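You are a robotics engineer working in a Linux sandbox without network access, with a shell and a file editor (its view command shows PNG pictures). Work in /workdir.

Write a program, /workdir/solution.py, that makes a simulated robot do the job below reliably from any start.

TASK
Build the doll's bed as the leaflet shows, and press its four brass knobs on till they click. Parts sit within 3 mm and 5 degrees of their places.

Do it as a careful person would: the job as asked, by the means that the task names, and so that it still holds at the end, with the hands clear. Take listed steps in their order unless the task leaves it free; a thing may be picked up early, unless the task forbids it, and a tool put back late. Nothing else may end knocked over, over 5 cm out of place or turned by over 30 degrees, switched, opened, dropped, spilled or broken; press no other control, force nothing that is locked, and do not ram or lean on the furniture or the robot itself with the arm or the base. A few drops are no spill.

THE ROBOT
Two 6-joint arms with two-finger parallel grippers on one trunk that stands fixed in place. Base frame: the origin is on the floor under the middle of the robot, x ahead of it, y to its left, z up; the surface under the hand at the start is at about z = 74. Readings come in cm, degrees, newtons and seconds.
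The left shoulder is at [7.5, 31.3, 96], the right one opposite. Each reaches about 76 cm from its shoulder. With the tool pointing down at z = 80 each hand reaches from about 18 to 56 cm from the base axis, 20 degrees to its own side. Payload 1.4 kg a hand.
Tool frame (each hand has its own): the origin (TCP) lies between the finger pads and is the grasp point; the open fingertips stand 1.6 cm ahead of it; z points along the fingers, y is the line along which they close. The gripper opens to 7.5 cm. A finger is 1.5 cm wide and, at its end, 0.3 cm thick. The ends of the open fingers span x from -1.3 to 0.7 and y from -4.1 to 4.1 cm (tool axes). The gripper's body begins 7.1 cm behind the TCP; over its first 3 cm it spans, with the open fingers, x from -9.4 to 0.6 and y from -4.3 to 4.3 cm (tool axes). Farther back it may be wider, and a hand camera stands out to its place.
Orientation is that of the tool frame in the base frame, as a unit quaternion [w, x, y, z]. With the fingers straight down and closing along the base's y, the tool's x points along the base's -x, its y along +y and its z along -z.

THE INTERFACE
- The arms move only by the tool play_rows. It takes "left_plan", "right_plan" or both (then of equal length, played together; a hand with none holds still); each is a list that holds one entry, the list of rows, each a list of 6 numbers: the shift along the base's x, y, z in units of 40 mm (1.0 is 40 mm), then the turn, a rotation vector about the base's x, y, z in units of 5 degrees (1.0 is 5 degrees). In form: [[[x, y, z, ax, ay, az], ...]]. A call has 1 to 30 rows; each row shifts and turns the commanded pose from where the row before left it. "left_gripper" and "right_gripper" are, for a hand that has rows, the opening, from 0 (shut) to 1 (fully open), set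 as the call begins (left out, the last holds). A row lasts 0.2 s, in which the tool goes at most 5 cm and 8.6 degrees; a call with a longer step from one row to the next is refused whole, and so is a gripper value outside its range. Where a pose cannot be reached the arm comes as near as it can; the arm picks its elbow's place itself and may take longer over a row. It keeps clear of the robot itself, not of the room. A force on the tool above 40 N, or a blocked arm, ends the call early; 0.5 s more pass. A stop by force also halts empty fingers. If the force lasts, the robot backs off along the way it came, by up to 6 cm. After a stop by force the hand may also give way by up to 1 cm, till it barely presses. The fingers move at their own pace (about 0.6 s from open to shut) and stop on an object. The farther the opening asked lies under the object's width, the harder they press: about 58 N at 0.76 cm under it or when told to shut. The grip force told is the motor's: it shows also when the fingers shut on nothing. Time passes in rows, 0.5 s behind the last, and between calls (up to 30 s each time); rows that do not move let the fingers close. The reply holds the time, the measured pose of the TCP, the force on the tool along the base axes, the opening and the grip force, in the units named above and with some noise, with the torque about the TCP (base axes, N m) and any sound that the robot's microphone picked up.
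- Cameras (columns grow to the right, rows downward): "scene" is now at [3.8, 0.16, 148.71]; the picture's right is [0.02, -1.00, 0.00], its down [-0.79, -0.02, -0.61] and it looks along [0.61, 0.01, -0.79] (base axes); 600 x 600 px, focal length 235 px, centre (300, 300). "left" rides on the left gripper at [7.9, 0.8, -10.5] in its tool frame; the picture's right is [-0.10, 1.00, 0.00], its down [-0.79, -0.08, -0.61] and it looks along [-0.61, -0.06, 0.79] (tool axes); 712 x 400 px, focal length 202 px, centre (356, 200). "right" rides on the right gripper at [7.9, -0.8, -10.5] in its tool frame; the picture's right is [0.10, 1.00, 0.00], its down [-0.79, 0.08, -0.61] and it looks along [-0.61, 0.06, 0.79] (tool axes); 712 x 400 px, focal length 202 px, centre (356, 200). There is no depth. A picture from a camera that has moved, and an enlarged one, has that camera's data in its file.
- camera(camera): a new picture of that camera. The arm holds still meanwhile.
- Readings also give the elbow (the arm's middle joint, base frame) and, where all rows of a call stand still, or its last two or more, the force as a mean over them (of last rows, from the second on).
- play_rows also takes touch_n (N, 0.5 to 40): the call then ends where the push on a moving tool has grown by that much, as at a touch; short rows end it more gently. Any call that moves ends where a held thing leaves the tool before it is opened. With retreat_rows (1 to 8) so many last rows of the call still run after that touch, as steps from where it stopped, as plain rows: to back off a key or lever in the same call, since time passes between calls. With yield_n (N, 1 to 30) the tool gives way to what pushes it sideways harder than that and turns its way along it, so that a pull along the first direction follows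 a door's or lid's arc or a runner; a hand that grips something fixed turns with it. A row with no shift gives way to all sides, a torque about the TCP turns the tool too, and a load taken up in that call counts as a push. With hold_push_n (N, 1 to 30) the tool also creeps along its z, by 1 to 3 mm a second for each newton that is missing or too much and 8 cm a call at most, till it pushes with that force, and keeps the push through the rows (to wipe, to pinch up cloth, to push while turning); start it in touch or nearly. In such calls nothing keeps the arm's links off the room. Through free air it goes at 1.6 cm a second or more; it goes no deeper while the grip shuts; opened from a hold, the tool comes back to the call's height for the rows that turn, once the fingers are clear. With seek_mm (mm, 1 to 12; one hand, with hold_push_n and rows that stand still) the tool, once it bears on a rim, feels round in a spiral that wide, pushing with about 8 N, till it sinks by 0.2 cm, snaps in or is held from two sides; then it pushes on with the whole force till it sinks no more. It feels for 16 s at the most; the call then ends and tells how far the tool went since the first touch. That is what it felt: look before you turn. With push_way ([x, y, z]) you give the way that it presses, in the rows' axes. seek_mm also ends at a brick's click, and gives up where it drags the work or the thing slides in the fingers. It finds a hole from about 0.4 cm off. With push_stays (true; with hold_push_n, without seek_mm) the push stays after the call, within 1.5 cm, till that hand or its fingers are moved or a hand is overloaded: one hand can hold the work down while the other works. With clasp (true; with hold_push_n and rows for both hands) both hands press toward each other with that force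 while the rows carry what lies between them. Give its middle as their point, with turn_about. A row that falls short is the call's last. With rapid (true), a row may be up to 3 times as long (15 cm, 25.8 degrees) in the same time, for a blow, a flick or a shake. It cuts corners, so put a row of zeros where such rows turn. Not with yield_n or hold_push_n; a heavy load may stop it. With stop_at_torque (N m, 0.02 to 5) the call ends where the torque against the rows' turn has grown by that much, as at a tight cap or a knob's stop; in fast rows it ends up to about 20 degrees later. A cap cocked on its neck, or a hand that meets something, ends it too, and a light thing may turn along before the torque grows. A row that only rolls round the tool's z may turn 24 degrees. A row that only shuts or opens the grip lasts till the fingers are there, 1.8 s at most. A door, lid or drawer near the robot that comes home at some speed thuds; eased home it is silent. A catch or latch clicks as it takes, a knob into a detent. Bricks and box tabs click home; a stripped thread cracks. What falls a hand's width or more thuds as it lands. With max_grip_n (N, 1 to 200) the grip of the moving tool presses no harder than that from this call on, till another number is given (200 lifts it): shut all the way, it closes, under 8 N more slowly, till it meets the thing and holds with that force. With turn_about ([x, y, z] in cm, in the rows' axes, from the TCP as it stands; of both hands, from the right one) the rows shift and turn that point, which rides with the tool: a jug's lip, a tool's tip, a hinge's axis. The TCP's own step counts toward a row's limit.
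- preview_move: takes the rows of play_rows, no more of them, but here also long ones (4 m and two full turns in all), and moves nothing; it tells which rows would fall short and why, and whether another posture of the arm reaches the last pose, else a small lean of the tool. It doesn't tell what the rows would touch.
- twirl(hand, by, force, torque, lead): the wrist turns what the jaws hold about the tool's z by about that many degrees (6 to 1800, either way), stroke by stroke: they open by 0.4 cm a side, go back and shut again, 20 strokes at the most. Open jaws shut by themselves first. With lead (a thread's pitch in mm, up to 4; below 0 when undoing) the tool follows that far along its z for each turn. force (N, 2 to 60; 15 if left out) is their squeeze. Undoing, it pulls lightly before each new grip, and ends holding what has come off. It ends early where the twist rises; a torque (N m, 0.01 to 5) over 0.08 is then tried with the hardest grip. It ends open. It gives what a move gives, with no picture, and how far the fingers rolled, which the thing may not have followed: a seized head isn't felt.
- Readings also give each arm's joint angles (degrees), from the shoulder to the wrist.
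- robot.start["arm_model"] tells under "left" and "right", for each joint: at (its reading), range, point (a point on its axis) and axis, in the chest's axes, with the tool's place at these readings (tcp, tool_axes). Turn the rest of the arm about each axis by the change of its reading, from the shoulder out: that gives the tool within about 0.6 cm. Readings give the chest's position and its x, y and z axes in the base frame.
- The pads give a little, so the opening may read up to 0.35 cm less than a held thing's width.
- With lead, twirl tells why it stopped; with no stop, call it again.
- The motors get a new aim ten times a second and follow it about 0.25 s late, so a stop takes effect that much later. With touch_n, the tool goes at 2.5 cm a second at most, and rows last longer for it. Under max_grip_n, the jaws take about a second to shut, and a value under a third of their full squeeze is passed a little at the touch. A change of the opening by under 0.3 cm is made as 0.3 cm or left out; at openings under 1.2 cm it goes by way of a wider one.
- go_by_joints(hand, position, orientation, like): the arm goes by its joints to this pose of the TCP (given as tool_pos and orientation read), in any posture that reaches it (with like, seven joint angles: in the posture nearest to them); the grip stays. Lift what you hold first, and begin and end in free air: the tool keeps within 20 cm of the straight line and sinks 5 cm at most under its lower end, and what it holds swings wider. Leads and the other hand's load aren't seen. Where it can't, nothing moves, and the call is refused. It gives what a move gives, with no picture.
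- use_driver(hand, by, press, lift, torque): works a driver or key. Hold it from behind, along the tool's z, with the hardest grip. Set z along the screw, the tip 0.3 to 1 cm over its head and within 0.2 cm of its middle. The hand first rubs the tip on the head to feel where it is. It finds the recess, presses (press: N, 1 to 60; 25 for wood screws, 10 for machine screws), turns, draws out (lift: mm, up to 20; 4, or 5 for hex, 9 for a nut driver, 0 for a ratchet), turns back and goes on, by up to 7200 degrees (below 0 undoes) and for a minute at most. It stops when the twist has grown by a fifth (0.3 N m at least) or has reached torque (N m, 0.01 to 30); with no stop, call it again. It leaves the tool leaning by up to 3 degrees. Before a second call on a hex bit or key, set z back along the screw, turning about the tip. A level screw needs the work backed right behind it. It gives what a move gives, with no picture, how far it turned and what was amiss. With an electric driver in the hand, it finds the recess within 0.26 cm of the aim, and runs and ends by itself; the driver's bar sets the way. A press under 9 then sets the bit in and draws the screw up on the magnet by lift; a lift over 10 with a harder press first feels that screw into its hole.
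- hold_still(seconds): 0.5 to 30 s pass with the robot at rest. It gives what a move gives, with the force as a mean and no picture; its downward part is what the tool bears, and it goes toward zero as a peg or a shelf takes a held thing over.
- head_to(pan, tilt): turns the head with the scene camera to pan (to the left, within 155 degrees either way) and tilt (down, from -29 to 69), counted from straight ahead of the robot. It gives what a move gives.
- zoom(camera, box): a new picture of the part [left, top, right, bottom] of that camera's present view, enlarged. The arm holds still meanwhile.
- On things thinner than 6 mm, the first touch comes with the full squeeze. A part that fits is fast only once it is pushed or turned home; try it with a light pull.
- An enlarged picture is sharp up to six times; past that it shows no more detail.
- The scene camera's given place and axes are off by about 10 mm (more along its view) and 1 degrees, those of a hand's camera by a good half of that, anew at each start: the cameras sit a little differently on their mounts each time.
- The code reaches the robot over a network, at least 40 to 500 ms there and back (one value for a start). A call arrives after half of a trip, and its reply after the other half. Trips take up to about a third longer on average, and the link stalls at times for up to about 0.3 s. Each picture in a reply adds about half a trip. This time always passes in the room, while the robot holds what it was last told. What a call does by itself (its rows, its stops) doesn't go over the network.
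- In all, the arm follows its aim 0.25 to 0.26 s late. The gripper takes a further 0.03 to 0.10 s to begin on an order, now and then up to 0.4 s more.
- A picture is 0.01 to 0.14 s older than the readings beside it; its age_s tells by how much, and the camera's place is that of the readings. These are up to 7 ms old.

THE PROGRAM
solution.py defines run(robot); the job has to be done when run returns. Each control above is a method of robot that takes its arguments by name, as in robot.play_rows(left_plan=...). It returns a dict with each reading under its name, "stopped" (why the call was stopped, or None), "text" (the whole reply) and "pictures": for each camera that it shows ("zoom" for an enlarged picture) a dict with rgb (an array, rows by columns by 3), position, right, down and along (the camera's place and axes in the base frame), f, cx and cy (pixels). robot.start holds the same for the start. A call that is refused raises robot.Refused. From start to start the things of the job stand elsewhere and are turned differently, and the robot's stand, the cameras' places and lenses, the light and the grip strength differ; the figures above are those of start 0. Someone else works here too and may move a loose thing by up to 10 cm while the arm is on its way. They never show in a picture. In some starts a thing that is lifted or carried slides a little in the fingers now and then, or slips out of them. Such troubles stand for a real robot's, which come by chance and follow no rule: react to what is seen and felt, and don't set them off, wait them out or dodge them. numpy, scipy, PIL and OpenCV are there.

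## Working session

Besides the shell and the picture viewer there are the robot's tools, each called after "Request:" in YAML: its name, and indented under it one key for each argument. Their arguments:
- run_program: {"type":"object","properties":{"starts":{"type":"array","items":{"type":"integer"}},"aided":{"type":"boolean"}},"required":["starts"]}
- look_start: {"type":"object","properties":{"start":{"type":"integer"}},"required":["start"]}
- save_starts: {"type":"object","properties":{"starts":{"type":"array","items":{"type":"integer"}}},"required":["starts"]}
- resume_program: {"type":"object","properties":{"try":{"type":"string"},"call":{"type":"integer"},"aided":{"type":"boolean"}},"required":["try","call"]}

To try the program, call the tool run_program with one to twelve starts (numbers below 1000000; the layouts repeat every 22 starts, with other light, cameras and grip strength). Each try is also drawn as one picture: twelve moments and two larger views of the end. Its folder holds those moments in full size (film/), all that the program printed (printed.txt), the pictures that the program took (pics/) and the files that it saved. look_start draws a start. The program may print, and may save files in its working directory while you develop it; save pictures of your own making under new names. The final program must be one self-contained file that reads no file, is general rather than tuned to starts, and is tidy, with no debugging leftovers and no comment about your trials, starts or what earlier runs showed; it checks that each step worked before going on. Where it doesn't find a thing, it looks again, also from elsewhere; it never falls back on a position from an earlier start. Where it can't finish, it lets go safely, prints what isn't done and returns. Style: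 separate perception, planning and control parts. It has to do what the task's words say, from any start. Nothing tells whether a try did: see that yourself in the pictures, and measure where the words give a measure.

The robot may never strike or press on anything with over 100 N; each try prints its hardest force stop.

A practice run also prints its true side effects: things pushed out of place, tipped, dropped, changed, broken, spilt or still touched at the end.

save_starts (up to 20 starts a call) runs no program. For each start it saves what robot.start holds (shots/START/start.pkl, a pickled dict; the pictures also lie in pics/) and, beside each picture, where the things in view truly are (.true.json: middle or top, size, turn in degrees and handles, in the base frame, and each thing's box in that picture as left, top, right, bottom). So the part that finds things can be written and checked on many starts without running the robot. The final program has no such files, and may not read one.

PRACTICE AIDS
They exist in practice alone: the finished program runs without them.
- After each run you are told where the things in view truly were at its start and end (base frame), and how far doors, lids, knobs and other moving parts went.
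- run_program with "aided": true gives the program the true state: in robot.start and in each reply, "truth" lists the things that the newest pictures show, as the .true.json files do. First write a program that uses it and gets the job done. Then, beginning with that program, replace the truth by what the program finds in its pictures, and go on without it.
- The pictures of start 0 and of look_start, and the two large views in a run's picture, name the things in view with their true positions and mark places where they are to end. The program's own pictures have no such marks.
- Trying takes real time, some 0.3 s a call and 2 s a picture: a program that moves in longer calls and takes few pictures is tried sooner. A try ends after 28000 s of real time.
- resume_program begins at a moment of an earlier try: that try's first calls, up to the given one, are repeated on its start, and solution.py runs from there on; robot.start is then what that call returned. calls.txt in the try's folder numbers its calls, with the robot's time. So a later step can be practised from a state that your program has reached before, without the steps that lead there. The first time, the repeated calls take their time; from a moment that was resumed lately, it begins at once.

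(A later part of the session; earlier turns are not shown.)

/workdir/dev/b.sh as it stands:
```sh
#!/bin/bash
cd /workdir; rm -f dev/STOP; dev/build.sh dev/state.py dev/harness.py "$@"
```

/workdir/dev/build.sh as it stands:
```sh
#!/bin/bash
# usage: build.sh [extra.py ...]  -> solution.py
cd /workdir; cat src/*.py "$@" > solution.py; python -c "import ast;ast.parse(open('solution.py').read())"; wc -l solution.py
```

```bash
cd /workdir && cat src/b_models.py src/h_drive.py
```

```text
# ======================================================================================
# Models of the parts (x along a part, z up, origin under its middle) and of the bed
# ======================================================================================

BOARD_HALF, BOARD_THICK, BOARD_RIM = np.array([18.0, 44.0]), 0.9, 0.4
END_SPACING, RAIL_X, RAIL_Z = 27.0, 5.8, 4.35
BAR_BOTTOM, NOTCH_FLOOR, BAR_TOP, PANEL_Z = 3.38, 5.85, 7.35, 7.45
SLAT_PITCH, SLAT_Z = 4.8, 6.15
PEG_X, PEG_HEIGHT, KNOB_MIDDLE = 8.55, 0.7, 1.7
KNOB_BULK = np.array([0, 0, -0.3])
HOLDER_FLOOR, ARCH_HALF = 0.6, 6.7
POST_TOP = {"tall": 16.56, "short": 12.56}
PANELS = {"tall panel": (8.9, 11.1, 3.95), "short panel": (4.9, 6.08, 1.45)}  # shoulder, top, heart's tip


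def ring(radius, z, normal, sides=16):
    points = lathe([(radius, z)], sides)
    return [(points[k - 1], points[k], normal) for k in range(sides)]


def end_solid(top):
    notch_in, notch_out = RAIL_X - 0.68, RAIL_X + 0.68
    half = [box(8.0, 9.6, -1.1, 1.1, 1.0, top),
            box(7.4, 8.0, 0.37, 1.1, 1.0, top),
            box(7.4, 8.0, -1.1, -0.37, 1.0, top),
            box(7.4, 8.0, -0.37, 0.37, 1.0, PANEL_Z),
            prism([(-2.6, 0), (2.6, 0), (2.6, 0.45), (1.1, 1), (-1.1, 1), (-2.6, 0.45)], 0, 7.4, 9.6),
            prism([(notch_out, NOTCH_FLOOR), (7.4, NOTCH_FLOOR), (7.4, BAR_TOP), (notch_out + 0.15, BAR_TOP),
                   (notch_out, BAR_TOP - 0.15)], 1, -0.6, 0.6),
            lathe([(0.3, top), (0.3, top + 0.55), (0.19, top + PEG_HEIGHT)], 16) + (PEG_X, 0, 0)]
    side = [(notch_in, NOTCH_FLOOR), (notch_in, BAR_TOP - 0.15), (notch_in - 0.15, BAR_TOP)]
    bar = [box(-7.4, 7.4, -0.6, 0.6, BAR_BOTTOM, NOTCH_FLOOR),
           prism(side + [(-x, z) for x, z in side], 1, -0.6, 0.6)]
    bulk = mirrored([box(7.4, 9.6, -1.1, 1.1, 0, top), half[4], half[6]])
    return Solid(mirrored(half) + bar, bulk=bulk + [box(-7.4, 7.4, -0.6, 0.6, BAR_BOTTOM, BAR_TOP)])


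def rail_solid():
    def tooth(x0, x1, bevel):
        return prism([(x0, 2.4), (x1, 2.4), (x1, 2.85), (x1 - bevel, 3), (x0 + 0.15, 3), (x0, 2.85)],
                     1, -0.6, 0.6)

    half = [box(14.18, 15.2, -0.6, 0.6, 0, 1.5), tooth(1.07, SLAT_PITCH - 1.07, 0.15),
            tooth(SLAT_PITCH + 1.07, 2 * SLAT_PITCH - 1.07, 0.15), tooth(2 * SLAT_PITCH + 1.07, 15.2, 0)]
    return Solid(mirrored(half) + [box(-12.82, 12.82, -0.6, 0.6, 0, 1.5),
                                   box(-15.2, 15.2, -0.6, 0.6, 1.5, 2.4)])


def slat_solid():
    boss = [(-4.92, 0), (4.92, 0), (5.12, 0.3), (5.12, 0.6), (-5.12, 0.6), (-5.12, 0.3)]
    return Solid([box(-7, 7, -1, 1, 0.6, 1.5), prism(boss, 1, -1, 1)])


def panel_solid(shoulder, top, heart_tip):
    arch = [(ARCH_HALF * np.cos(a), shoulder + (top - shoulder) * np.sin(a))
            for a in np.linspace(0, np.pi, 17)]
    plate = [(-7.7, 0), (7.7, 0), (7.9, 0.25), (7.9, shoulder), (-7.9, shoulder), (-7.9, 0.25)]
    lobe = [(0, 0)] + [(0.72 + 0.85 * np.cos(a), 2.13 + 0.85 * np.sin(a))
                       for a in np.radians(np.linspace(-41, 148, 9))]
    heart = [((sx * a[0], 0.302 * sy, heart_tip + a[1]), (sx * b[0], 0.302 * sy, heart_tip + b[1]),
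              (0, sy, 0)) for a, b in zip(lobe, lobe[1:]) for sx in (-1, 1) for sy in (-1, 1)]
    pieces = [prism(plate, 1, -0.3, 0.3), prism(arch, 1, -0.3, 0.3)]
    return Solid(pieces, heart, bulk=pieces)


def knob_solid():
    """The knob has its origin in the middle of the ball and its hole toward -z."""
    base = [(0.9, 0), (0.9, 0.45), (0.7, 0.75)]
    ball = [(0.7, 0.75), (1.1, 1.35), (1.1, 2.1), (0.7, 2.68), (0.35, 2.8)]
    return Solid([lathe(profile, 32) - (0, 0, KNOB_MIDDLE) for profile in (base, ball)],
                 ring(0.33, -KNOB_MIDDLE, -EZ) + ring(0.705, 2.685 - KNOB_MIDDLE, EZ), sharp=60)


def board_solid():
    """The board has its origin in the middle of the felt."""
    (x, y), (a, b) = BOARD_HALF, BOARD_HALF - BOARD_RIM
    felt = [(-a, -b, 0), (a, -b, 0), (a, b, 0), (-a, b, 0)]
    return Solid([box(-x, x, -y, y, -BOARD_THICK, 0)],
                 [(felt[k - 1], felt[k], (0, 0, 1)) for k in range(4)], spacing=0.25)


def holder_solid():
    return Solid(mirrored([box(-5, 5, 2.9, 4.5, 0.6, 2.8)], 1)
                 + [box(-5, 5, -2.1, 2.1, 0.6, 2.8), box(-5, 5, -4.5, 4.5, 0, 0.6)])


SOLIDS = {"tall end": end_solid(POST_TOP["tall"]), "short end": end_solid(POST_TOP["short"]),
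          "rail": rail_solid(), "slat": slat_solid(), "knob": knob_solid(),
          **{kind: panel_solid(*heights) for kind, heights in PANELS.items()},
          "holder": holder_solid(), "board": board_solid(),
          "felt": Solid([prism(box(-1, 1, -1, 1, 0, 0)[::2, :2] * (BOARD_HALF - BOARD_RIM), 2, -0.05, 0)],
                        spacing=0.25)}

COUNTS = {"tall end": 1, "short end": 1, "tall panel": 1, "short panel": 1, "slat": 5, "rail": 2, "knob": 4}

# The ways in which a part can lie, as turns about its own x axis, the usual one first.
ROLLS = {"end": (0, 90), "panel": (0, 90), "slat": (0, 90, -90, 180), "rail": (0, 90, -90, 180),
         "knob": (90, 0, 162), "holder": (0,)}


def family(kind):
    return kind.split()[-1]


def resting(kind, R, x, y, floor):
    """The pose in which a part with these axes rests on a floor, its middle over (x, y)."""
    solid = SOLIDS[kind]
    middle = R @ solid.centre
    return Pose((x - middle[0], y - middle[1], floor - (solid.corners @ R[2]).min()), R)


# ======================================================================================
# Control: driving the soft joints
# ======================================================================================

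class Setback(Exception):
    """A step didn't work; the job goes on from what it then finds."""


class Link:
    """The connection to the robot; keeps the newest readings and counts the clicks heard."""

    def __init__(self, robot):
        self.robot, self.readings, self.clicks = robot, dict(robot.start), 0

    def call(self, name, **arguments):
        try:
            reply = getattr(self.robot, name)(**arguments)
        except self.robot.Refused as refusal:
            raise Setback(f"{name} was refused: {refusal}") from refusal
        self.readings = {**self.readings, **reply}
        self.clicks += any(line.startswith("heard") and ("snap" in line or "click" in line)
                           for line in reply["text"].splitlines())
        return reply

    def picture(self, camera, box=None):
        if box is None:
            return self.call("camera", camera=camera)["pictures"][camera]
        return self.call("zoom", camera=camera, box=[int(v) for v in box])["pictures"]["zoom"]


def eased(rows):
    """Shares of a way, one for each row, that begin and end slowly."""
    return (1 - np.cos(np.linspace(0, np.pi, max(1, int(np.ceil(rows))) + 1)[1:])) / 2


class Drive:
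    """Moves one arm along joint paths.

    A joint moves only when its aim leads it by more than its friction, so the aim runs ahead by
    that much and is put back on the joint at the end, which keeps it from creeping on. The leads
    are corrected by what each move falls short.
    """

    FRICTION = np.array([0.5, 1.6, 1.08, 1.35, 1.15, 0.92])
    DROOP = np.array([0, -0.2, -0.15, 0, 0, 0])
    SCATTER = np.array([0.1, 0.15, 0.24, 0.2, 0.13, 0.11])
    STIFFNESS = np.array([80, 80, 80, 10, 10, 10])  # N m per radian
    ROW_SHIFT, ROW_TURN = 4.6, 8.0

    def __init__(self, link, side):
        self.link, self.side = link, side
        self.linkage = Linkage(link.readings["arm_model"][side], link.readings["chest position"])
        self.aim, self.adrift = self.q, True
        self.lead = {1: self.DROOP + self.FRICTION, -1: self.DROOP - self.FRICTION}

    def reading(self, name):
        return self.link.readings[f"{self.side}_{name}"]

    @property
    def centre(self):
        return (self.lead[1] + self.lead[-1]) / 2

    @property
    def q(self):
        """Joint angles, sharpened by the finer reading of the tool's pose."""
        q = self.linkage.from_reading(self.reading("joint angles"))
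        w, x, y, z = self.reading("orientation")
        read = Pose(self.reading("tool_pos"), Rotation.from_quat([x, y, z, w]).as_matrix())
        noise = np.r_[np.full(3, 0.012), np.full(3, 0.0009), np.full(6, 0.04)]
        rows = np.vstack([self.linkage.jacobian(q), np.eye(6)]) / noise[:, None]
        miss = np.r_[self.linkage.pose(q).twist_to(read), np.zeros(6)] / noise
        return q + np.linalg.lstsq(rows, miss, rcond=None)[0]

    def anchor(self, q):
        """Sets the aim outright, in free air."""
        pose = self.linkage.pose(q)
        x, y, z, w = Rotation.from_matrix(pose.R).as_quat().tolist()
        self.link.call("go_by_joints", hand=self.side, position=pose.p.tolist(), orientation=[w, x, y, z])
        self.aim, self.adrift = np.array(q, float), False

    def _rows_needed(self, a, b):
        shift, turn = self.linkage.pose(a).gap_to(self.linkage.pose(b))
        return max(shift / self.ROW_SHIFT, turn / self.ROW_TURN, np.abs(b - a).max() / 12)

    def play(self, aims, opening=None):
        """Plays joint aims as rows; returns why the arm stopped short, or None."""
        chain, options = [self.aim], {}
        for aim in np.clip(aims, self.linkage.low + 0.3, self.linkage.high - 0.3):
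            count = max(1, int(np.ceil(self._rows_needed(chain[-1], aim))))
            chain.extend(np.linspace(chain[-1], aim, count + 1)[1:])
        poses = [self.linkage.pose(aim) for aim in chain]
        twists = np.array([a.twist_to(b) for a, b in zip(poses, poses[1:])])
        rows = np.c_[twists[:, :3] / 4, np.degrees(twists[:, 3:]) / 5]
        if opening is not None:
            options[f"{self.side}_gripper"] = float(np.clip(opening / FULL_OPENING, 0, 1))
        for begin in range(0, len(rows), 30):
            part = rows[begin:begin + 30]
            reply = self.link.call("play_rows", **{f"{self.side}_plan": [part.tolist()]}, **options)
            self.aim = chain[begin + len(part)]
            if reply["stopped"] or "out of reach" in reply["text"]:
                self.aim, self.adrift = self.q, True
                return reply["stopped"] or "a pose was out of reach"
        return None

    def grip(self, opening):
        return self.play([self.aim], opening)

    def follow(self, path, opening=None, adapt=True):
        """Goes through joint angles, one set for each row."""
        turning, aims, ways = self.q, [], np.zeros(6)
        for q in path:
            moving = np.abs(q - turning) > 0.03
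            ways, turning = np.where(moving, np.sign(q - turning), ways), np.where(moving, q, turning)
            aims.append(q + np.select([ways > 0, ways < 0], [self.lead[1], self.lead[-1]], self.centre))
        stopped = self.play(aims + aims[-1:] + [path[-1] + self.centre], opening)
        if adapt and not stopped:
            self._adapt(ways, path[-1] - self.q)
        return stopped

    def _adapt(self, ways, short):
        for way, lead in self.lead.items():
            gain = np.select([ways == way, ways == -way], [0.45, 0.15], 0)
            usual = self.DROOP + way * self.FRICTION
            self.lead[way] = np.clip(lead + gain * np.clip(short, -0.6, 0.6), usual - 1, usual + 1)

    def travel(self, waypoints, opening=None):
        """Goes straight, by the joints, from waypoint to waypoint."""
        if self.adrift:
            self.anchor(self.q - (0, 3, 0, 0, 0, 0))
        legs = zip([self.q] + waypoints, waypoints)
        path = [a + share * (b - a) for a, b in legs for share in eased(self._rows_needed(a, b) / 0.62)]
        return self.follow(path, opening)

    def bearing_down(self, q, newtons):
        """How far the aims have to lead for the tool to push straight down with a force."""
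        torque = np.degrees(self.linkage.jacobian(q)[2]) / 100 * -newtons
        return np.degrees(torque / self.STIFFNESS)
```

```bash
cd /workdir && echo '{"setbacks":3}' > dev/cfg.json && (time timeout 550 python dev/mock.py 2 2>&1 | tail -5) ; dev/b.sh; wc -l solution.py
```

```text
undone [] calls 793 pics 443 real 19 cpu 20
2833 solution.py
2833 solution.py
real	0m20.312s
user	0m19.280s
sys	0m0.788s
```

Request:
run_program:
  starts: [0,1,2,3,4,7,8,9]
  aided: true

```text
start 0: the program ran to its end; ended at 246 s after 152 calls; force stops 0; side effects: none; picture: runs/013_start0/film.png
truly, at the start (base frame, cm): short bed end middle [53.3, -15.5, 81.5], turned 13.0 degrees; side rail middle [47.5, 20.5, 76.4], turned 0.0 degrees; side rail middle [47.5, 25.2, 76.4], turned 0.0 degrees; bed slat middle [36.5, 39.1, 75.6], turned -90.0 degrees; bed slat middle [39.7, 36.0, 75.6], turned -90.0 degrees; bed slat middle [45.3, 42.6, 75.6], turned -89.0 degrees; bed slat middle [57.4, 34.8, 75.6], turned -9.0 degrees; bed slat middle [59.9, 45.9, 75.0], turned -176.0 degrees; tall heart panel middle [48.5, -36.0, 81.0], turned -90.0 degrees; short heart panel middle [48.5, -31.0, 78.5], turned -90.0 degrees; bed knob middle [45.7, -14.6, 76.0], turned -1.0 degrees; bed knob middle [34.6, -20.9, 76.0], turned 122.0 degrees; bed knob middle [37.4, -5.6, 76.0], turned -112.0 degrees; bed knob middle [44.5, -46.8, 75.4], turned -81.0 degrees; panel holder middle [48.5, -33.5, 76.3], turned -90.0 degrees; green felt board middle [49.0, 0.0, 74.4], turned -90.0 degrees
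truly, at the end (base frame, cm): short bed end middle [41.1, -17.0, 81.5], turned 91.0 degrees; side rail middle [42.9, -3.9, 76.4], turned -19.0 degrees; side rail middle [47.5, 25.2, 76.4], turned 0.0 degrees; bed slat middle [36.5, 39.1, 75.6], turned -90.0 degrees; bed slat middle [39.7, 36.0, 75.6], turned -90.0 degrees; bed slat middle [45.3, 42.6, 75.6], turned -89.0 degrees; bed slat middle [57.4, 34.8, 75.6], turned -9.0 degrees; bed slat middle [59.9, 45.9, 75.0], turned -176.0 degrees; tall heart panel middle [48.5, -36.0, 81.0], turned -90.0 degrees; short heart panel middle [48.5, -31.0, 78.5], turned -90.0 degrees; bed knob middle [36.3, -35.4, 76.0], turned -7.0 degrees; bed knob middle [34.2, -40.6, 76.0], turned -29.0 degrees; bed knob middle [33.5, -26.2, 76.0], turned 167.0 degrees; bed knob middle [44.5, -46.8, 75.4], turned -81.0 degrees
undone ["the far rail isn't in", "the near rail isn't in"] calls 152 pics 69 real 777 cpu 27

start 1: the program ran to its end; ended at 1901 s after 1690 calls; force stops 0; side effects: none; picture: runs/013_start1/film.png
truly, at the start (base frame, cm): short bed end middle [60.4, -25.1, 81.5], turned -85.0 degrees; side rail middle [52.5, 15.5, 76.4], turned 0.0 degrees; side rail middle [52.5, 20.2, 76.4], turned 0.0 degrees; bed slat middle [37.3, 31.8, 75.6], turned -112.0 degrees; bed slat middle [44.7, 31.0, 75.6], turned -90.0 degrees; bed slat middle [49.9, 31.0, 75.6], turned -90.0 degrees; bed slat middle [55.1, 31.0, 75.6], turned -90.0 degrees; bed slat middle [67.7, 29.1, 75.6], turned 85.0 degrees; tall heart panel middle [53.5, -41.0, 81.0], turned -90.0 degrees; short heart panel middle [53.5, -36.0, 78.5], turned -90.0 degrees; bed knob middle [41.4, -14.7, 76.0], turned 25.0 degrees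; bed knob middle [34.4, -41.1, 75.1], turned 84.0 degrees; bed knob middle [56.9, -16.8, 76.0], turned 53.0 degrees; bed knob middle [44.5, -28.5, 76.0], turned 48.0 degrees; panel holder middle [53.5, -38.5, 76.3], turned -90.0 degrees
truly, at the end (base frame, cm): short bed end middle [45.6, -19.0, 81.5], turned -91.0 degrees; side rail middle [40.1, -5.4, 80.9], turned -91.0 degrees; side rail middle [51.7, -5.6, 80.9], turned 89.0 degrees; bed slat middle [45.9, -10.3, 82.0], turned 179.0 degrees; bed slat middle [46.1, 4.1, 82.0], turned 179.0 degrees; bed slat middle [45.6, -15.1, 82.0], turned -1.0 degrees; bed slat middle [46.0, -0.7, 82.0], turned 179.0 degrees; bed slat middle [45.8, -5.5, 82.0], turned -1.0 degrees; tall heart panel middle [46.2, 8.0, 87.9], turned -91.0 degrees; short heart panel middle [45.6, -19.0, 85.4], turned -91.0 degrees; bed knob middle [54.7, 7.8, 92.8], turned 152.0 degrees; bed knob middle [37.1, -18.8, 88.8], turned 124.0 degrees; bed knob middle [54.1, -19.2, 88.8], turned -168.0 degrees; bed knob middle [37.7, 8.2, 92.8], turned -164.0 degrees
undone [] calls 1690 pics 836 real 7356 cpu 193

start 2: the program ran to its end; ended at 237 s after 146 calls; force stops 0; side effects: none; picture: runs/013_start2/film.png
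truly, at the start (base frame, cm): short bed end middle [60.2, -22.0, 81.5], turned 5.0 degrees; side rail middle [52.5, 15.5, 76.4], turned 0.0 degrees; side rail middle [52.5, 20.2, 76.4], turned 0.0 degrees; bed slat middle [39.5, 31.0, 75.6], turned -90.0 degrees; bed slat middle [48.2, 40.8, 74.7], turned 176.0 degrees; bed slat middle [49.9, 31.0, 75.6], turned -90.0 degrees; bed slat middle [55.1, 31.0, 75.6], turned -90.0 degrees; bed slat middle [68.2, 34.7, 75.6], turned -23.0 degrees; tall heart panel middle [53.5, -41.0, 81.0], turned -90.0 degrees; short heart panel middle [53.5, -36.0, 78.5], turned -90.0 degrees; bed knob middle [41.0, 9.0, 76.0], turned 104.0 degrees; bed knob middle [39.9, -16.2, 76.0], turned 84.0 degrees; bed knob middle [50.9, -3.3, 76.0], turned -44.0 degrees; bed knob middle [37.9, -12.0, 76.0], turned -18.0 degrees; panel holder middle [53.5, -38.5, 76.3], turned -90.0 degrees; green felt board middle [54.0, -5.0, 74.4], turned -90.0 degrees
truly, at the end (base frame, cm): short bed end middle [46.0, -21.9, 81.5], turned 90.0 degrees; side rail middle [52.5, 15.5, 76.4], turned 0.0 degrees; side rail middle [52.5, 20.2, 76.4], turned 0.0 degrees; bed slat middle [39.5, 31.0, 75.6], turned -90.0 degrees; bed slat middle [48.2, 40.8, 74.7], turned 176.0 degrees; bed slat middle [49.9, 31.0, 75.6], turned -90.0 degrees; bed slat middle [55.1, 31.0, 75.6], turned -90.0 degrees; bed slat middle [68.2, 34.7, 75.6], turned -23.0 degrees; tall heart panel middle [53.5, -41.0, 81.0], turned -90.0 degrees; short heart panel middle [53.5, -36.0, 78.5], turned -90.0 degrees; bed knob middle [38.7, -35.5, 76.0], turned 115.0 degrees; bed knob middle [40.1, -46.9, 76.0], turned -155.0 degrees; bed knob middle [45.2, 32.4, 76.0], turned -17.0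 degrees; bed knob middle [39.0, -31.4, 76.0], turned -26.0 degrees
undone ["the far rail isn't in", "the near rail isn't in"] calls 146 pics 66 real 551 cpu 28

start 3: the program ran to its end; ended at 324 s after 186 calls; force stops 0; side effects: none; picture: runs/013_start3/film.png
truly, at the start (base frame, cm): short bed end middle [56.2, -9.0, 81.5], turned 179.0 degrees; side rail middle [52.5, 25.5, 76.4], turned 0.0 degrees; side rail middle [52.5, 30.2, 76.4], turned 0.0 degrees; bed slat middle [36.9, 46.6, 75.6], turned -91.0 degrees; bed slat middle [44.8, 8.6, 75.6], turned -78.0 degrees; bed slat middle [56.2, 10.3, 75.6], turned 153.0 degrees; bed slat middle [58.0, 40.7, 75.6], turned 76.0 degrees; bed slat middle [68.1, 40.3, 75.6], turned -50.0 degrees; tall heart panel middle [53.5, -31.0, 81.0], turned -90.0 degrees; short heart panel middle [53.5, -26.0, 78.5], turned -90.0 degrees; bed knob middle [45.0, -11.4, 76.0], turned 76.0 degrees; bed knob middle [38.3, -8.5, 76.0], turned -92.0 degrees; bed knob middle [40.8, -33.7, 76.0], turned -62.0 degrees; bed knob middle [49.8, -36.2, 76.0], turned -149.0 degrees; tall bed end middle [61.0, 18.5, 83.5], turned -90.0 degrees; green felt board middle [54.0, 5.0, 74.4], turned -90.0 degrees
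truly, at the end (base frame, cm): short bed end middle [46.5, -14.9, 81.5], turned -91.0 degrees; side rail middle [52.5, 25.5, 76.4], turned 0.0 degrees; side rail middle [52.5, 30.2, 76.4], turned 0.0 degrees; bed slat middle [36.9, 46.6, 75.6], turned -91.0 degrees; bed slat middle [46.9, 41.9, 75.6], turned 50.0 degrees; bed slat middle [51.0, 40.1, 75.6], turned -131.0 degrees; bed slat middle [58.0, 40.7, 75.6], turned 76.0 degrees; bed slat middle [68.1, 40.3, 75.6], turned -50.0 degrees; tall heart panel middle [53.5, -31.0, 81.0], turned -90.0 degrees; short heart panel middle [53.5, -26.0, 78.5], turned -90.0 degrees; bed knob middle [38.5, -25.9, 76.0], turned -42.0 degrees; bed knob middle [42.1, 44.5, 76.0], turned 14.0 degrees; bed knob middle [40.9, -33.6, 76.0], turned 28.0 degrees; bed knob middle [49.9, -36.3, 76.0], turned -59.0 degrees
undone ["the far rail isn't in", "the near rail isn't in"] calls 186 pics 80 real 806 cpu 32

start 4: the program ran to its end; ended at 1311 s after 682 calls; force stops 1, the hardest at 40 N; side effects: none; picture: runs/013_start4/film.png
truly, at the start (base frame, cm): short bed end middle [39.7, -21.5, 81.5], turned 15.0 degrees; side rail middle [47.5, 10.5, 76.4], turned 0.0 degrees; side rail middle [47.5, 15.2, 76.4], turned 0.0 degrees; bed slat middle [36.4, 32.2, 75.6], turned 82.0 degrees; bed slat middle [36.6, 2.2, 75.6], turned -140.0 degrees; bed slat middle [42.0, 30.9, 75.6], turned -96.0 degrees; bed slat middle [63.1, 25.9, 75.6], turned -128.0 degrees; bed slat middle [55.3, 26.0, 75.6], turned -90.0 degrees; tall heart panel middle [48.5, -46.0, 81.0], turned -90.0 degrees; short heart panel middle [48.5, -41.0, 78.5], turned -90.0 degrees; bed knob middle [33.6, -50.8, 76.0],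 turned -90.0 degrees; bed knob middle [37.7, -55.9, 75.1], turned 76.0 degrees; bed knob middle [28.8, -17.1, 75.1], turned 173.0 degrees; bed knob middle [31.6, -27.8, 76.0], turned -25.0 degrees; green felt board middle [49.0, -10.0, 74.4], turned -90.0 degrees; tall bed end middle [56.0, 3.5, 83.5], turned -90.0 degrees
truly, at the end (base frame, cm): short bed end middle [59.7, 18.4, 82.4], turned 163.0 degrees; side rail middle [48.7, 28.6, 82.1], turned 160.0 degrees; side rail middle [44.3, 17.8, 82.7], turned -20.0 degrees; bed slat middle [36.3, 32.7, 76.1], turned 82.0 degrees; bed slat middle [34.2, -39.0, 75.6], turned -103.0 degrees; bed slat middle [42.0, 30.9, 75.6], turned -96.0 degrees; bed slat middle [62.9, 26.2, 75.6], turned -126.0 degrees; bed slat middle [55.3, 26.0, 75.6], turned -90.0 degrees; tall heart panel middle [48.5, -46.0, 81.0], turned -90.0 degrees; short heart panel middle [48.5, -41.0, 78.5], turned -90.0 degrees; bed knob middle [33.3, -50.8, 76.0], turned -180.0 degrees; bed knob middle [37.7, -55.9, 75.1], turned 76.0 degrees; bed knob middle [42.3, 12.4, 76.0], turned -81.0 degrees; bed knob middle [39.5, -49.6, 76.0], turned 113.0 degrees; tall bed end middle [34.3, 27.5, 84.3], turned -16.0 degrees
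undone ["the tall end isn't in", "the short end isn't in"] calls 682 pics 294 real 5175 cpu 714

start 7: the program ran to its end; ended at 474 s after 305 calls; force stops 0; side effects: none; picture: runs/013_start7/film.png
truly, at the start (base frame, cm): short bed end middle [50.0, -21.5, 81.5], turned -90.0 degrees; side rail middle [51.3, -3.8, 76.4], turned -131.0 degrees; side rail middle [51.7, 24.9, 76.4], turned 7.0 degrees; bed slat middle [34.2, 4.9, 75.6], turned 63.0 degrees; bed slat middle [63.2, 37.8, 75.6], turned 93.0 degrees; bed slat middle [35.7, 39.3, 75.6], turned 64.0 degrees; bed slat middle [42.7, 19.5, 75.6], turned -177.0 degrees; bed slat middle [55.3, 36.0, 75.6], turned -90.0 degrees; tall heart panel middle [48.5, -36.0, 81.0], turned -90.0 degrees; short heart panel middle [48.5, -31.0, 78.5], turned -90.0 degrees; bed knob middle [29.4, -20.3, 75.1], turned 12.0 degrees; bed knob middle [29.0, -43.0, 75.1], turned 137.0 degrees; bed knob middle [37.0, -14.5, 76.0], turned -150.0 degrees; bed knob middle [50.8, -47.7, 75.1], turned -106.0 degrees; tall bed end middle [56.0, 13.5, 83.5], turned -90.0 degrees; panel holder middle [48.5, -33.5, 76.3], turned -90.0 degrees
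truly, at the end (base frame, cm): short bed end middle [41.3, -19.9, 81.5], turned -90.0 degrees; side rail middle [51.3, -3.8, 76.4], turned -131.0 degrees; side rail middle [47.1, -6.4, 80.9], turned 90.0 degrees; bed slat middle [45.0, 37.0, 75.6], turned -114.0 degrees; bed slat middle [63.2, 37.8, 75.6], turned 93.0 degrees; bed slat middle [35.7, 39.3, 75.6], turned 64.0 degrees; bed slat middle [42.7, 19.5, 75.6], turned -177.0 degrees; bed slat middle [55.3, 36.0, 75.6], turned -90.0 degrees; tall heart panel middle [48.5, -36.0, 81.0], turned -90.0 degrees; short heart panel middle [48.5, -31.0, 78.5], turned -90.0 degrees; bed knob middle [34.9, 27.7, 76.0], turned 167.0 degrees; bed knob middle [29.0, -43.0, 75.1], turned 137.0 degrees; bed knob middle [35.3, -40.1, 76.0], turned -151.0 degrees; bed knob middle [50.8, -47.7, 75.1], turned -106.0 degrees
undone ["the near rail isn't in", "the slat 5 isn't in"] calls 305 pics 125 real 1239 cpu 43

start 8: the program ran to its end; ended at 340 s after 256 calls; force stops 0; side effects: none; picture: runs/013_start8/film.png
truly, at the start (base frame, cm): short bed end middle [49.0, -35.7, 81.5], turned -164.0 degrees; side rail middle [47.5, -16.9, 76.4], turned -15.0 degrees; side rail middle [47.5, 5.2, 76.4], turned 0.0 degrees; bed slat middle [32.2, 25.8, 75.4], turned -118.0 degrees; bed slat middle [37.2, -3.5, 75.6], turned -161.0 degrees; bed slat middle [44.6, 17.5, 75.6], turned 95.0 degrees; bed slat middle [53.6, 17.6, 75.6], turned 75.0 degrees; bed slat middle [61.0, 16.6, 75.6], turned 98.0 degrees; tall heart panel middle [48.5, -56.0, 81.0], turned -90.0 degrees; short heart panel middle [48.5, -51.0, 78.5], turned -90.0 degrees; bed knob middle [29.3, -21.5, 75.1], turned 100.0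 degrees; bed knob middle [38.9, -34.2, 76.0], turned 47.0 degrees; bed knob middle [35.7, -27.4, 76.0], turned 23.0 degrees; green felt board middle [49.0, -20.0, 74.4], turned -90.0 degrees; tall bed end middle [56.0, -6.5, 83.5], turned -90.0 degrees; panel holder middle [48.5, -53.5, 76.3], turned -90.0 degrees
truly, at the end (base frame, cm): short bed end middle [41.0, -31.0, 81.5], turned -91.0 degrees; side rail middle [47.5, -16.9, 76.4], turned -15.0 degrees; side rail middle [46.9, -17.5, 80.9], turned 90.0 degrees; bed slat middle [32.3, 25.8, 75.4], turned -118.0 degrees; bed slat middle [34.6, -48.6, 75.6], turned 78.0 degrees; bed slat middle [44.6, 17.5, 75.6], turned 95.0 degrees; bed slat middle [53.6, 17.6, 75.6], turned 75.0 degrees; bed slat middle [61.0, 16.6, 75.6], turned 98.0 degrees; tall heart panel middle [48.5, -56.0, 81.0], turned -90.0 degrees; short heart panel middle [48.5, -51.0, 78.5], turned -90.0 degrees; bed knob middle [39.8, -61.6, 76.0], turned -20.0 degrees; bed knob middle [37.6, 10.7, 76.0], turned -72.0 degrees; bed knob middle [41.3, -40.0, 76.0], turned -98.0 degrees
undone ["the near rail isn't in", "the slat 5 isn't in"] calls 256 pics 126 real 949 cpu 43

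start 9: the program ran to its end; ended at 438 s after 301 calls; force stops 0; side effects: none; picture: runs/013_start9/film.png
truly, at the start (base frame, cm): short bed end middle [50.6, -16.2, 81.5], turned -105.0 degrees; side rail middle [52.5, 25.5, 76.4], turned 0.0 degrees; side rail middle [52.5, 30.2, 76.4], turned 0.0 degrees; bed slat middle [39.5, 41.0, 75.6], turned -90.0 degrees; bed slat middle [44.7, 41.0, 75.6], turned -90.0 degrees; bed slat middle [42.8, 16.0, 75.6], turned 174.0 degrees; bed slat middle [55.1, 41.0, 75.6], turned -90.0 degrees; bed slat middle [65.5, 48.4, 75.6], turned 44.0 degrees; tall heart panel middle [53.5, -31.0, 81.0], turned -90.0 degrees; short heart panel middle [53.5, -26.0, 78.5], turned -90.0 degrees; bed knob middle [53.8, -1.1, 76.0], turned 159.0 degrees; bed knob middle [40.0, 8.3, 76.0], turned -7.0 degrees; bed knob middle [42.1, -29.1, 76.0], turned -62.0 degrees; bed knob middle [48.6, -40.8, 75.1], turned -115.0 degrees; panel holder middle [53.5, -28.5, 76.3], turned -90.0 degrees; tall bed end middle [61.0, 18.5, 83.5], turned -90.0 degrees
truly, at the end (base frame, cm): short bed end middle [50.6, -16.2, 81.5], turned -105.0 degrees; side rail middle [52.5, 25.5, 76.4], turned 0.0 degrees; side rail middle [52.5, 30.2, 76.4], turned 0.0 degrees; bed slat middle [39.5, 41.0, 75.6], turned -90.0 degrees; bed slat middle [44.7, 41.0, 75.6], turned -90.0 degrees; bed slat middle [50.7, 39.7, 75.6], turned -96.0 degrees; bed slat middle [55.1, 41.0, 75.6], turned -90.0 degrees; bed slat middle [65.5, 48.4, 75.6], turned 44.0 degrees; tall heart panel middle [53.5, -31.0, 81.0], turned -90.0 degrees; short heart panel middle [53.5, -26.0, 78.5], turned -90.0 degrees; bed knob middle [62.5, -2.3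, 76.0], turned 109.0 degrees; bed knob middle [40.2, -37.0, 76.0], turned -136.0 degrees; bed knob middle [42.0, -29.1, 76.0], turned -151.0 degrees; bed knob middle [48.6, -40.8, 75.1], turned -115.0 degrees
undone ["the tall end isn't in", "the short end isn't in"] calls 301 pics 79 real 1006 cpu 28
```

```bash
cd /workdir; for s in 0 2 3 7 8 9; do echo "== $s"; grep -E "SETBACK|----|MOVE|CONFIRM|FORGET|!!|END" runs/013_start$s/log.txt | cut -c1-190 | tail -16; done
```

```text
== 0
 121  185.2 ---- fill far rail
 121  185.2  MOVE rail (48.60,25.42,74.90 y-0.4 t0.0) -> park (44.13,-1.96,74.90 y6.0 t0.0) left cost 3.9 rough False lean 15
 124  196.6   SETBACK the rail lies otherwise than thought
 124  196.6 ---- take_stock
 129  201.6 ---- fill far rail
 129  201.6  MOVE rail (48.52,20.82,74.90 y179.9 t0.0) -> park (43.98,-3.85,74.90 y-19.0 t0.0) left cost 4.1 rough False lean 15
 139  225.2 ---- fill far rail
 139  225.2  MOVE rail (43.98,-3.85,74.90 y161.0 t0.0) -> far rail (47.86,-3.21,79.25 y90.0 t0.0) right cost 1.2 rough False lean 0
 143  236.7   SETBACK the rail lies otherwise than thought
 143  236.7 ---- take_stock
 148  242.8 ---- fill far rail
 148  242.8  SETBACK no rail was within reach
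 148  242.8 ---- take_stock
 152  242.8 ---- fill far rail
 152  242.8  SETBACK no rail was within reach
 152  242.8 END undone ["the far rail isn't in", "the near rail isn't in"]
== 2
  95  164.6  MOVE short end (60.45,-22.23,74.90 y94.7 t0.0) -> short end (46.22,-21.99,74.90 y-0.6 t0.0) right cost 2.1 rough False lean 30
 127  203.4   CONFIRM True short end (46.15,-21.90,74.90 y-0.7 t0.0) slot (46.16,-21.92,74.90 y-0.7 t0.0) T[46.0, -21.9, 81.5] y90.0 t0 d[-0.15 -0.   -0.03]
 127  203.4 ---- fill far rail
 127  203.4  MOVE rail (52.91,20.01,74.90 y-1.2 t0.0) -> park (48.34,-7.23,74.90 y6.0 t0.0) left cost 4.8 rough False lean 30
 130  215.1   SETBACK the rail lies otherwise than thought
 130  215.1 ---- take_stock
 135  220.7 ---- fill far rail
 135  220.7  MOVE rail (52.97,15.49,74.90 y-0.5 t0.0) -> park (48.34,-7.23,74.90 y6.0 t0.0) left cost 4.9 rough False lean 30
 137  227.5   SETBACK the rail lies otherwise than thought
 137  227.5 ---- take_stock
 142  232.9 ---- fill far rail
 142  232.9  SETBACK no rail was within reach
 142  232.9 ---- take_stock
 146  232.9 ---- fill far rail
 146  232.9  SETBACK no rail was within reach
 146  232.9 END undone ["the far rail isn't in", "the near rail isn't in"]
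== 3
 122  228.2  MOVE short end (55.83,-8.97,74.90 y88.7 t0.0) -> short end (46.05,-14.87,74.90 y-0.6 t0.0) right cost 2.9 rough False lean 45
 167  286.2   CONFIRM True short end (46.02,-14.71,74.90 y-1.5 t0.0) slot (45.97,-14.74,74.90 y-0.8 t0.0) T[46.5, -14.9, 81.5] y-91.0 t0 d[ 0.48 -0.19 -0.03]
 167  286.2 ---- fill far rail
 167  286.2  MOVE rail (52.56,30.48,74.90 y178.9 t0.0) -> park (47.70,0.14,74.90 y1.1 t0.0) left cost 5.2 rough False lean 15
 170  299.6   SETBACK the rail lies otherwise than thought
 170  299.6 ---- take_stock
 175  304.8 ---- fill far rail
 175  304.8  MOVE rail (52.37,25.70,74.90 y179.4 t0.0) -> park (47.70,0.14,74.90 y1.1 t0.0) left cost 5.2 rough False lean 15
 177  312.4   SETBACK the rail lies otherwise than thought
 177  312.4 ---- take_stock
 182  317.5 ---- fill far rail
 182  317.5  SETBACK no rail was within reach
 182  317.5 ---- take_stock
 186  317.5 ---- fill far rail
 186  317.5  SETBACK no rail was within reach
 186  317.5 END undone ["the far rail isn't in", "the near rail isn't in"]
== 7
 225  380.9 ---- take_stock
 230  387.8 ---- fill far rail
 230  387.8  MOVE rail (60.93,-24.98,74.90 y-65.4 t0.0) -> far rail (48.02,-6.33,79.25 y90.3 t0.0) right cost 5.3 rough True lean 10
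 291  458.1   CONFIRM True far rail (47.98,-6.24,79.32 y90.2 t0.3) slot (47.96,-6.26,79.25 y90.1 t0.0) T[47.1, -6.4, 80.9] y90.0 t0 d[-0.89 -0.16  0.08]
 291  458.1 ---- fill near rail
 291  458.1  SETBACK no rail was within reach
 291  458.1 ---- take_stock
 297  469.9 ---- fill near rail
 297  469.9  SETBACK no rail was within reach
 297  469.9 ---- take_stock
 301  469.9 ---- fill near rail
 301  469.9  SETBACK no rail was within reach
 301  469.9 ---- take_stock
 305  469.9 ---- fill near rail
 305  469.9  SETBACK no rail was within reach
 305  469.9 END undone ["the near rail isn't in", "the slat 5 isn't in"]
== 8
 149  236.5  MOVE rail (49.10,4.23,74.90 y179.7 t0.0) -> far rail (48.61,-18.46,79.25 y89.8 t0.0) right cost 1.5 rough False lean 15
 213  297.2   CONFIRM True far rail (48.54,-18.50,79.32 y90.0 t0.2) slot (48.51,-18.50,79.25 y89.9 t0.0) T[47.0, -17.6, 80.9] y90.0 t0 d[-1.53  0.9   0.08]
 213  297.2 ---- square short end
 243  329.4  CONFIRM True short end (42.44,-31.95,74.90 y-0.9 t0.0) slot (42.43,-31.93,74.90 y-0.7 t0.0) T[41.0, -31.0, 81.5] y-91.0 t0 d[-1.44  0.95 -0.03]
 243  329.4 ---- fill near rail
 243  329.4  SETBACK no rail was within reach
 243  329.4 ---- take_stock
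 248  334.7 ---- fill near rail
 248  334.7  SETBACK no rail was within reach
 248  334.7 ---- take_stock
 252  334.7 ---- fill near rail
 252  334.7  SETBACK no rail was within reach
 252  334.7 ---- take_stock
 256  334.7 ---- fill near rail
 256  334.7  SETBACK no rail was within reach
 256  334.7 END undone ["the near rail isn't in", "the slat 5 isn't in"]
== 9
 210  314.7  MOVE knob (63.27,-1.34,76.00 y111.2 t90.0) -> park (63.27,-1.34,76.00 y-50.4 t90.0) right cost 22.3 rough False lean 45
 222  330.8 ---- fill tall end
 222  330.8  MOVE knob (63.27,-1.34,76.00 y111.2 t90.0) -> park (63.27,-1.34,76.00 y-50.4 t90.0) right cost 22.3 rough False lean 45
 233  345.0 ---- fill tall end
 233  345.0  MOVE knob (63.27,-1.34,76.00 y111.2 t90.0) -> park (63.27,-1.34,76.00 y-50.4 t90.0) right cost 22.3 rough False lean 45
 244  359.0 ---- fill tall end
 244  359.0  MOVE knob (63.27,-1.34,76.00 y111.2 t90.0) -> park (63.27,-1.34,76.00 y-50.4 t90.0) right cost 22.3 rough False lean 45
 256  374.2 ---- fill tall end
 256  374.2  MOVE knob (63.27,-1.34,76.00 y111.2 t90.0) -> park (63.27,-1.34,76.00 y-50.4 t90.0) right cost 22.3 rough False lean 45
 267  388.9 ---- fill tall end
 267  388.9  MOVE knob (63.27,-1.34,76.00 y111.2 t90.0) -> park (63.27,-1.34,76.00 y-50.4 t90.0) right cost 22.3 rough False lean 45
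 278  402.9 ---- fill tall end
 278  402.9  MOVE knob (63.27,-1.34,76.00 y111.2 t90.0) -> park (63.27,-1.34,76.00 y-50.4 t90.0) right cost 22.3 rough False lean 45
 289  417.1 ---- fill tall end
 289  417.1  MOVE knob (63.27,-1.34,76.00 y111.2 t90.0) -> park (63.27,-1.34,76.00 y-50.4 t90.0) right cost 22.3 rough False lean 45
 301  437.9 END undone ["the tall end isn't in", "the short end isn't in"]
```

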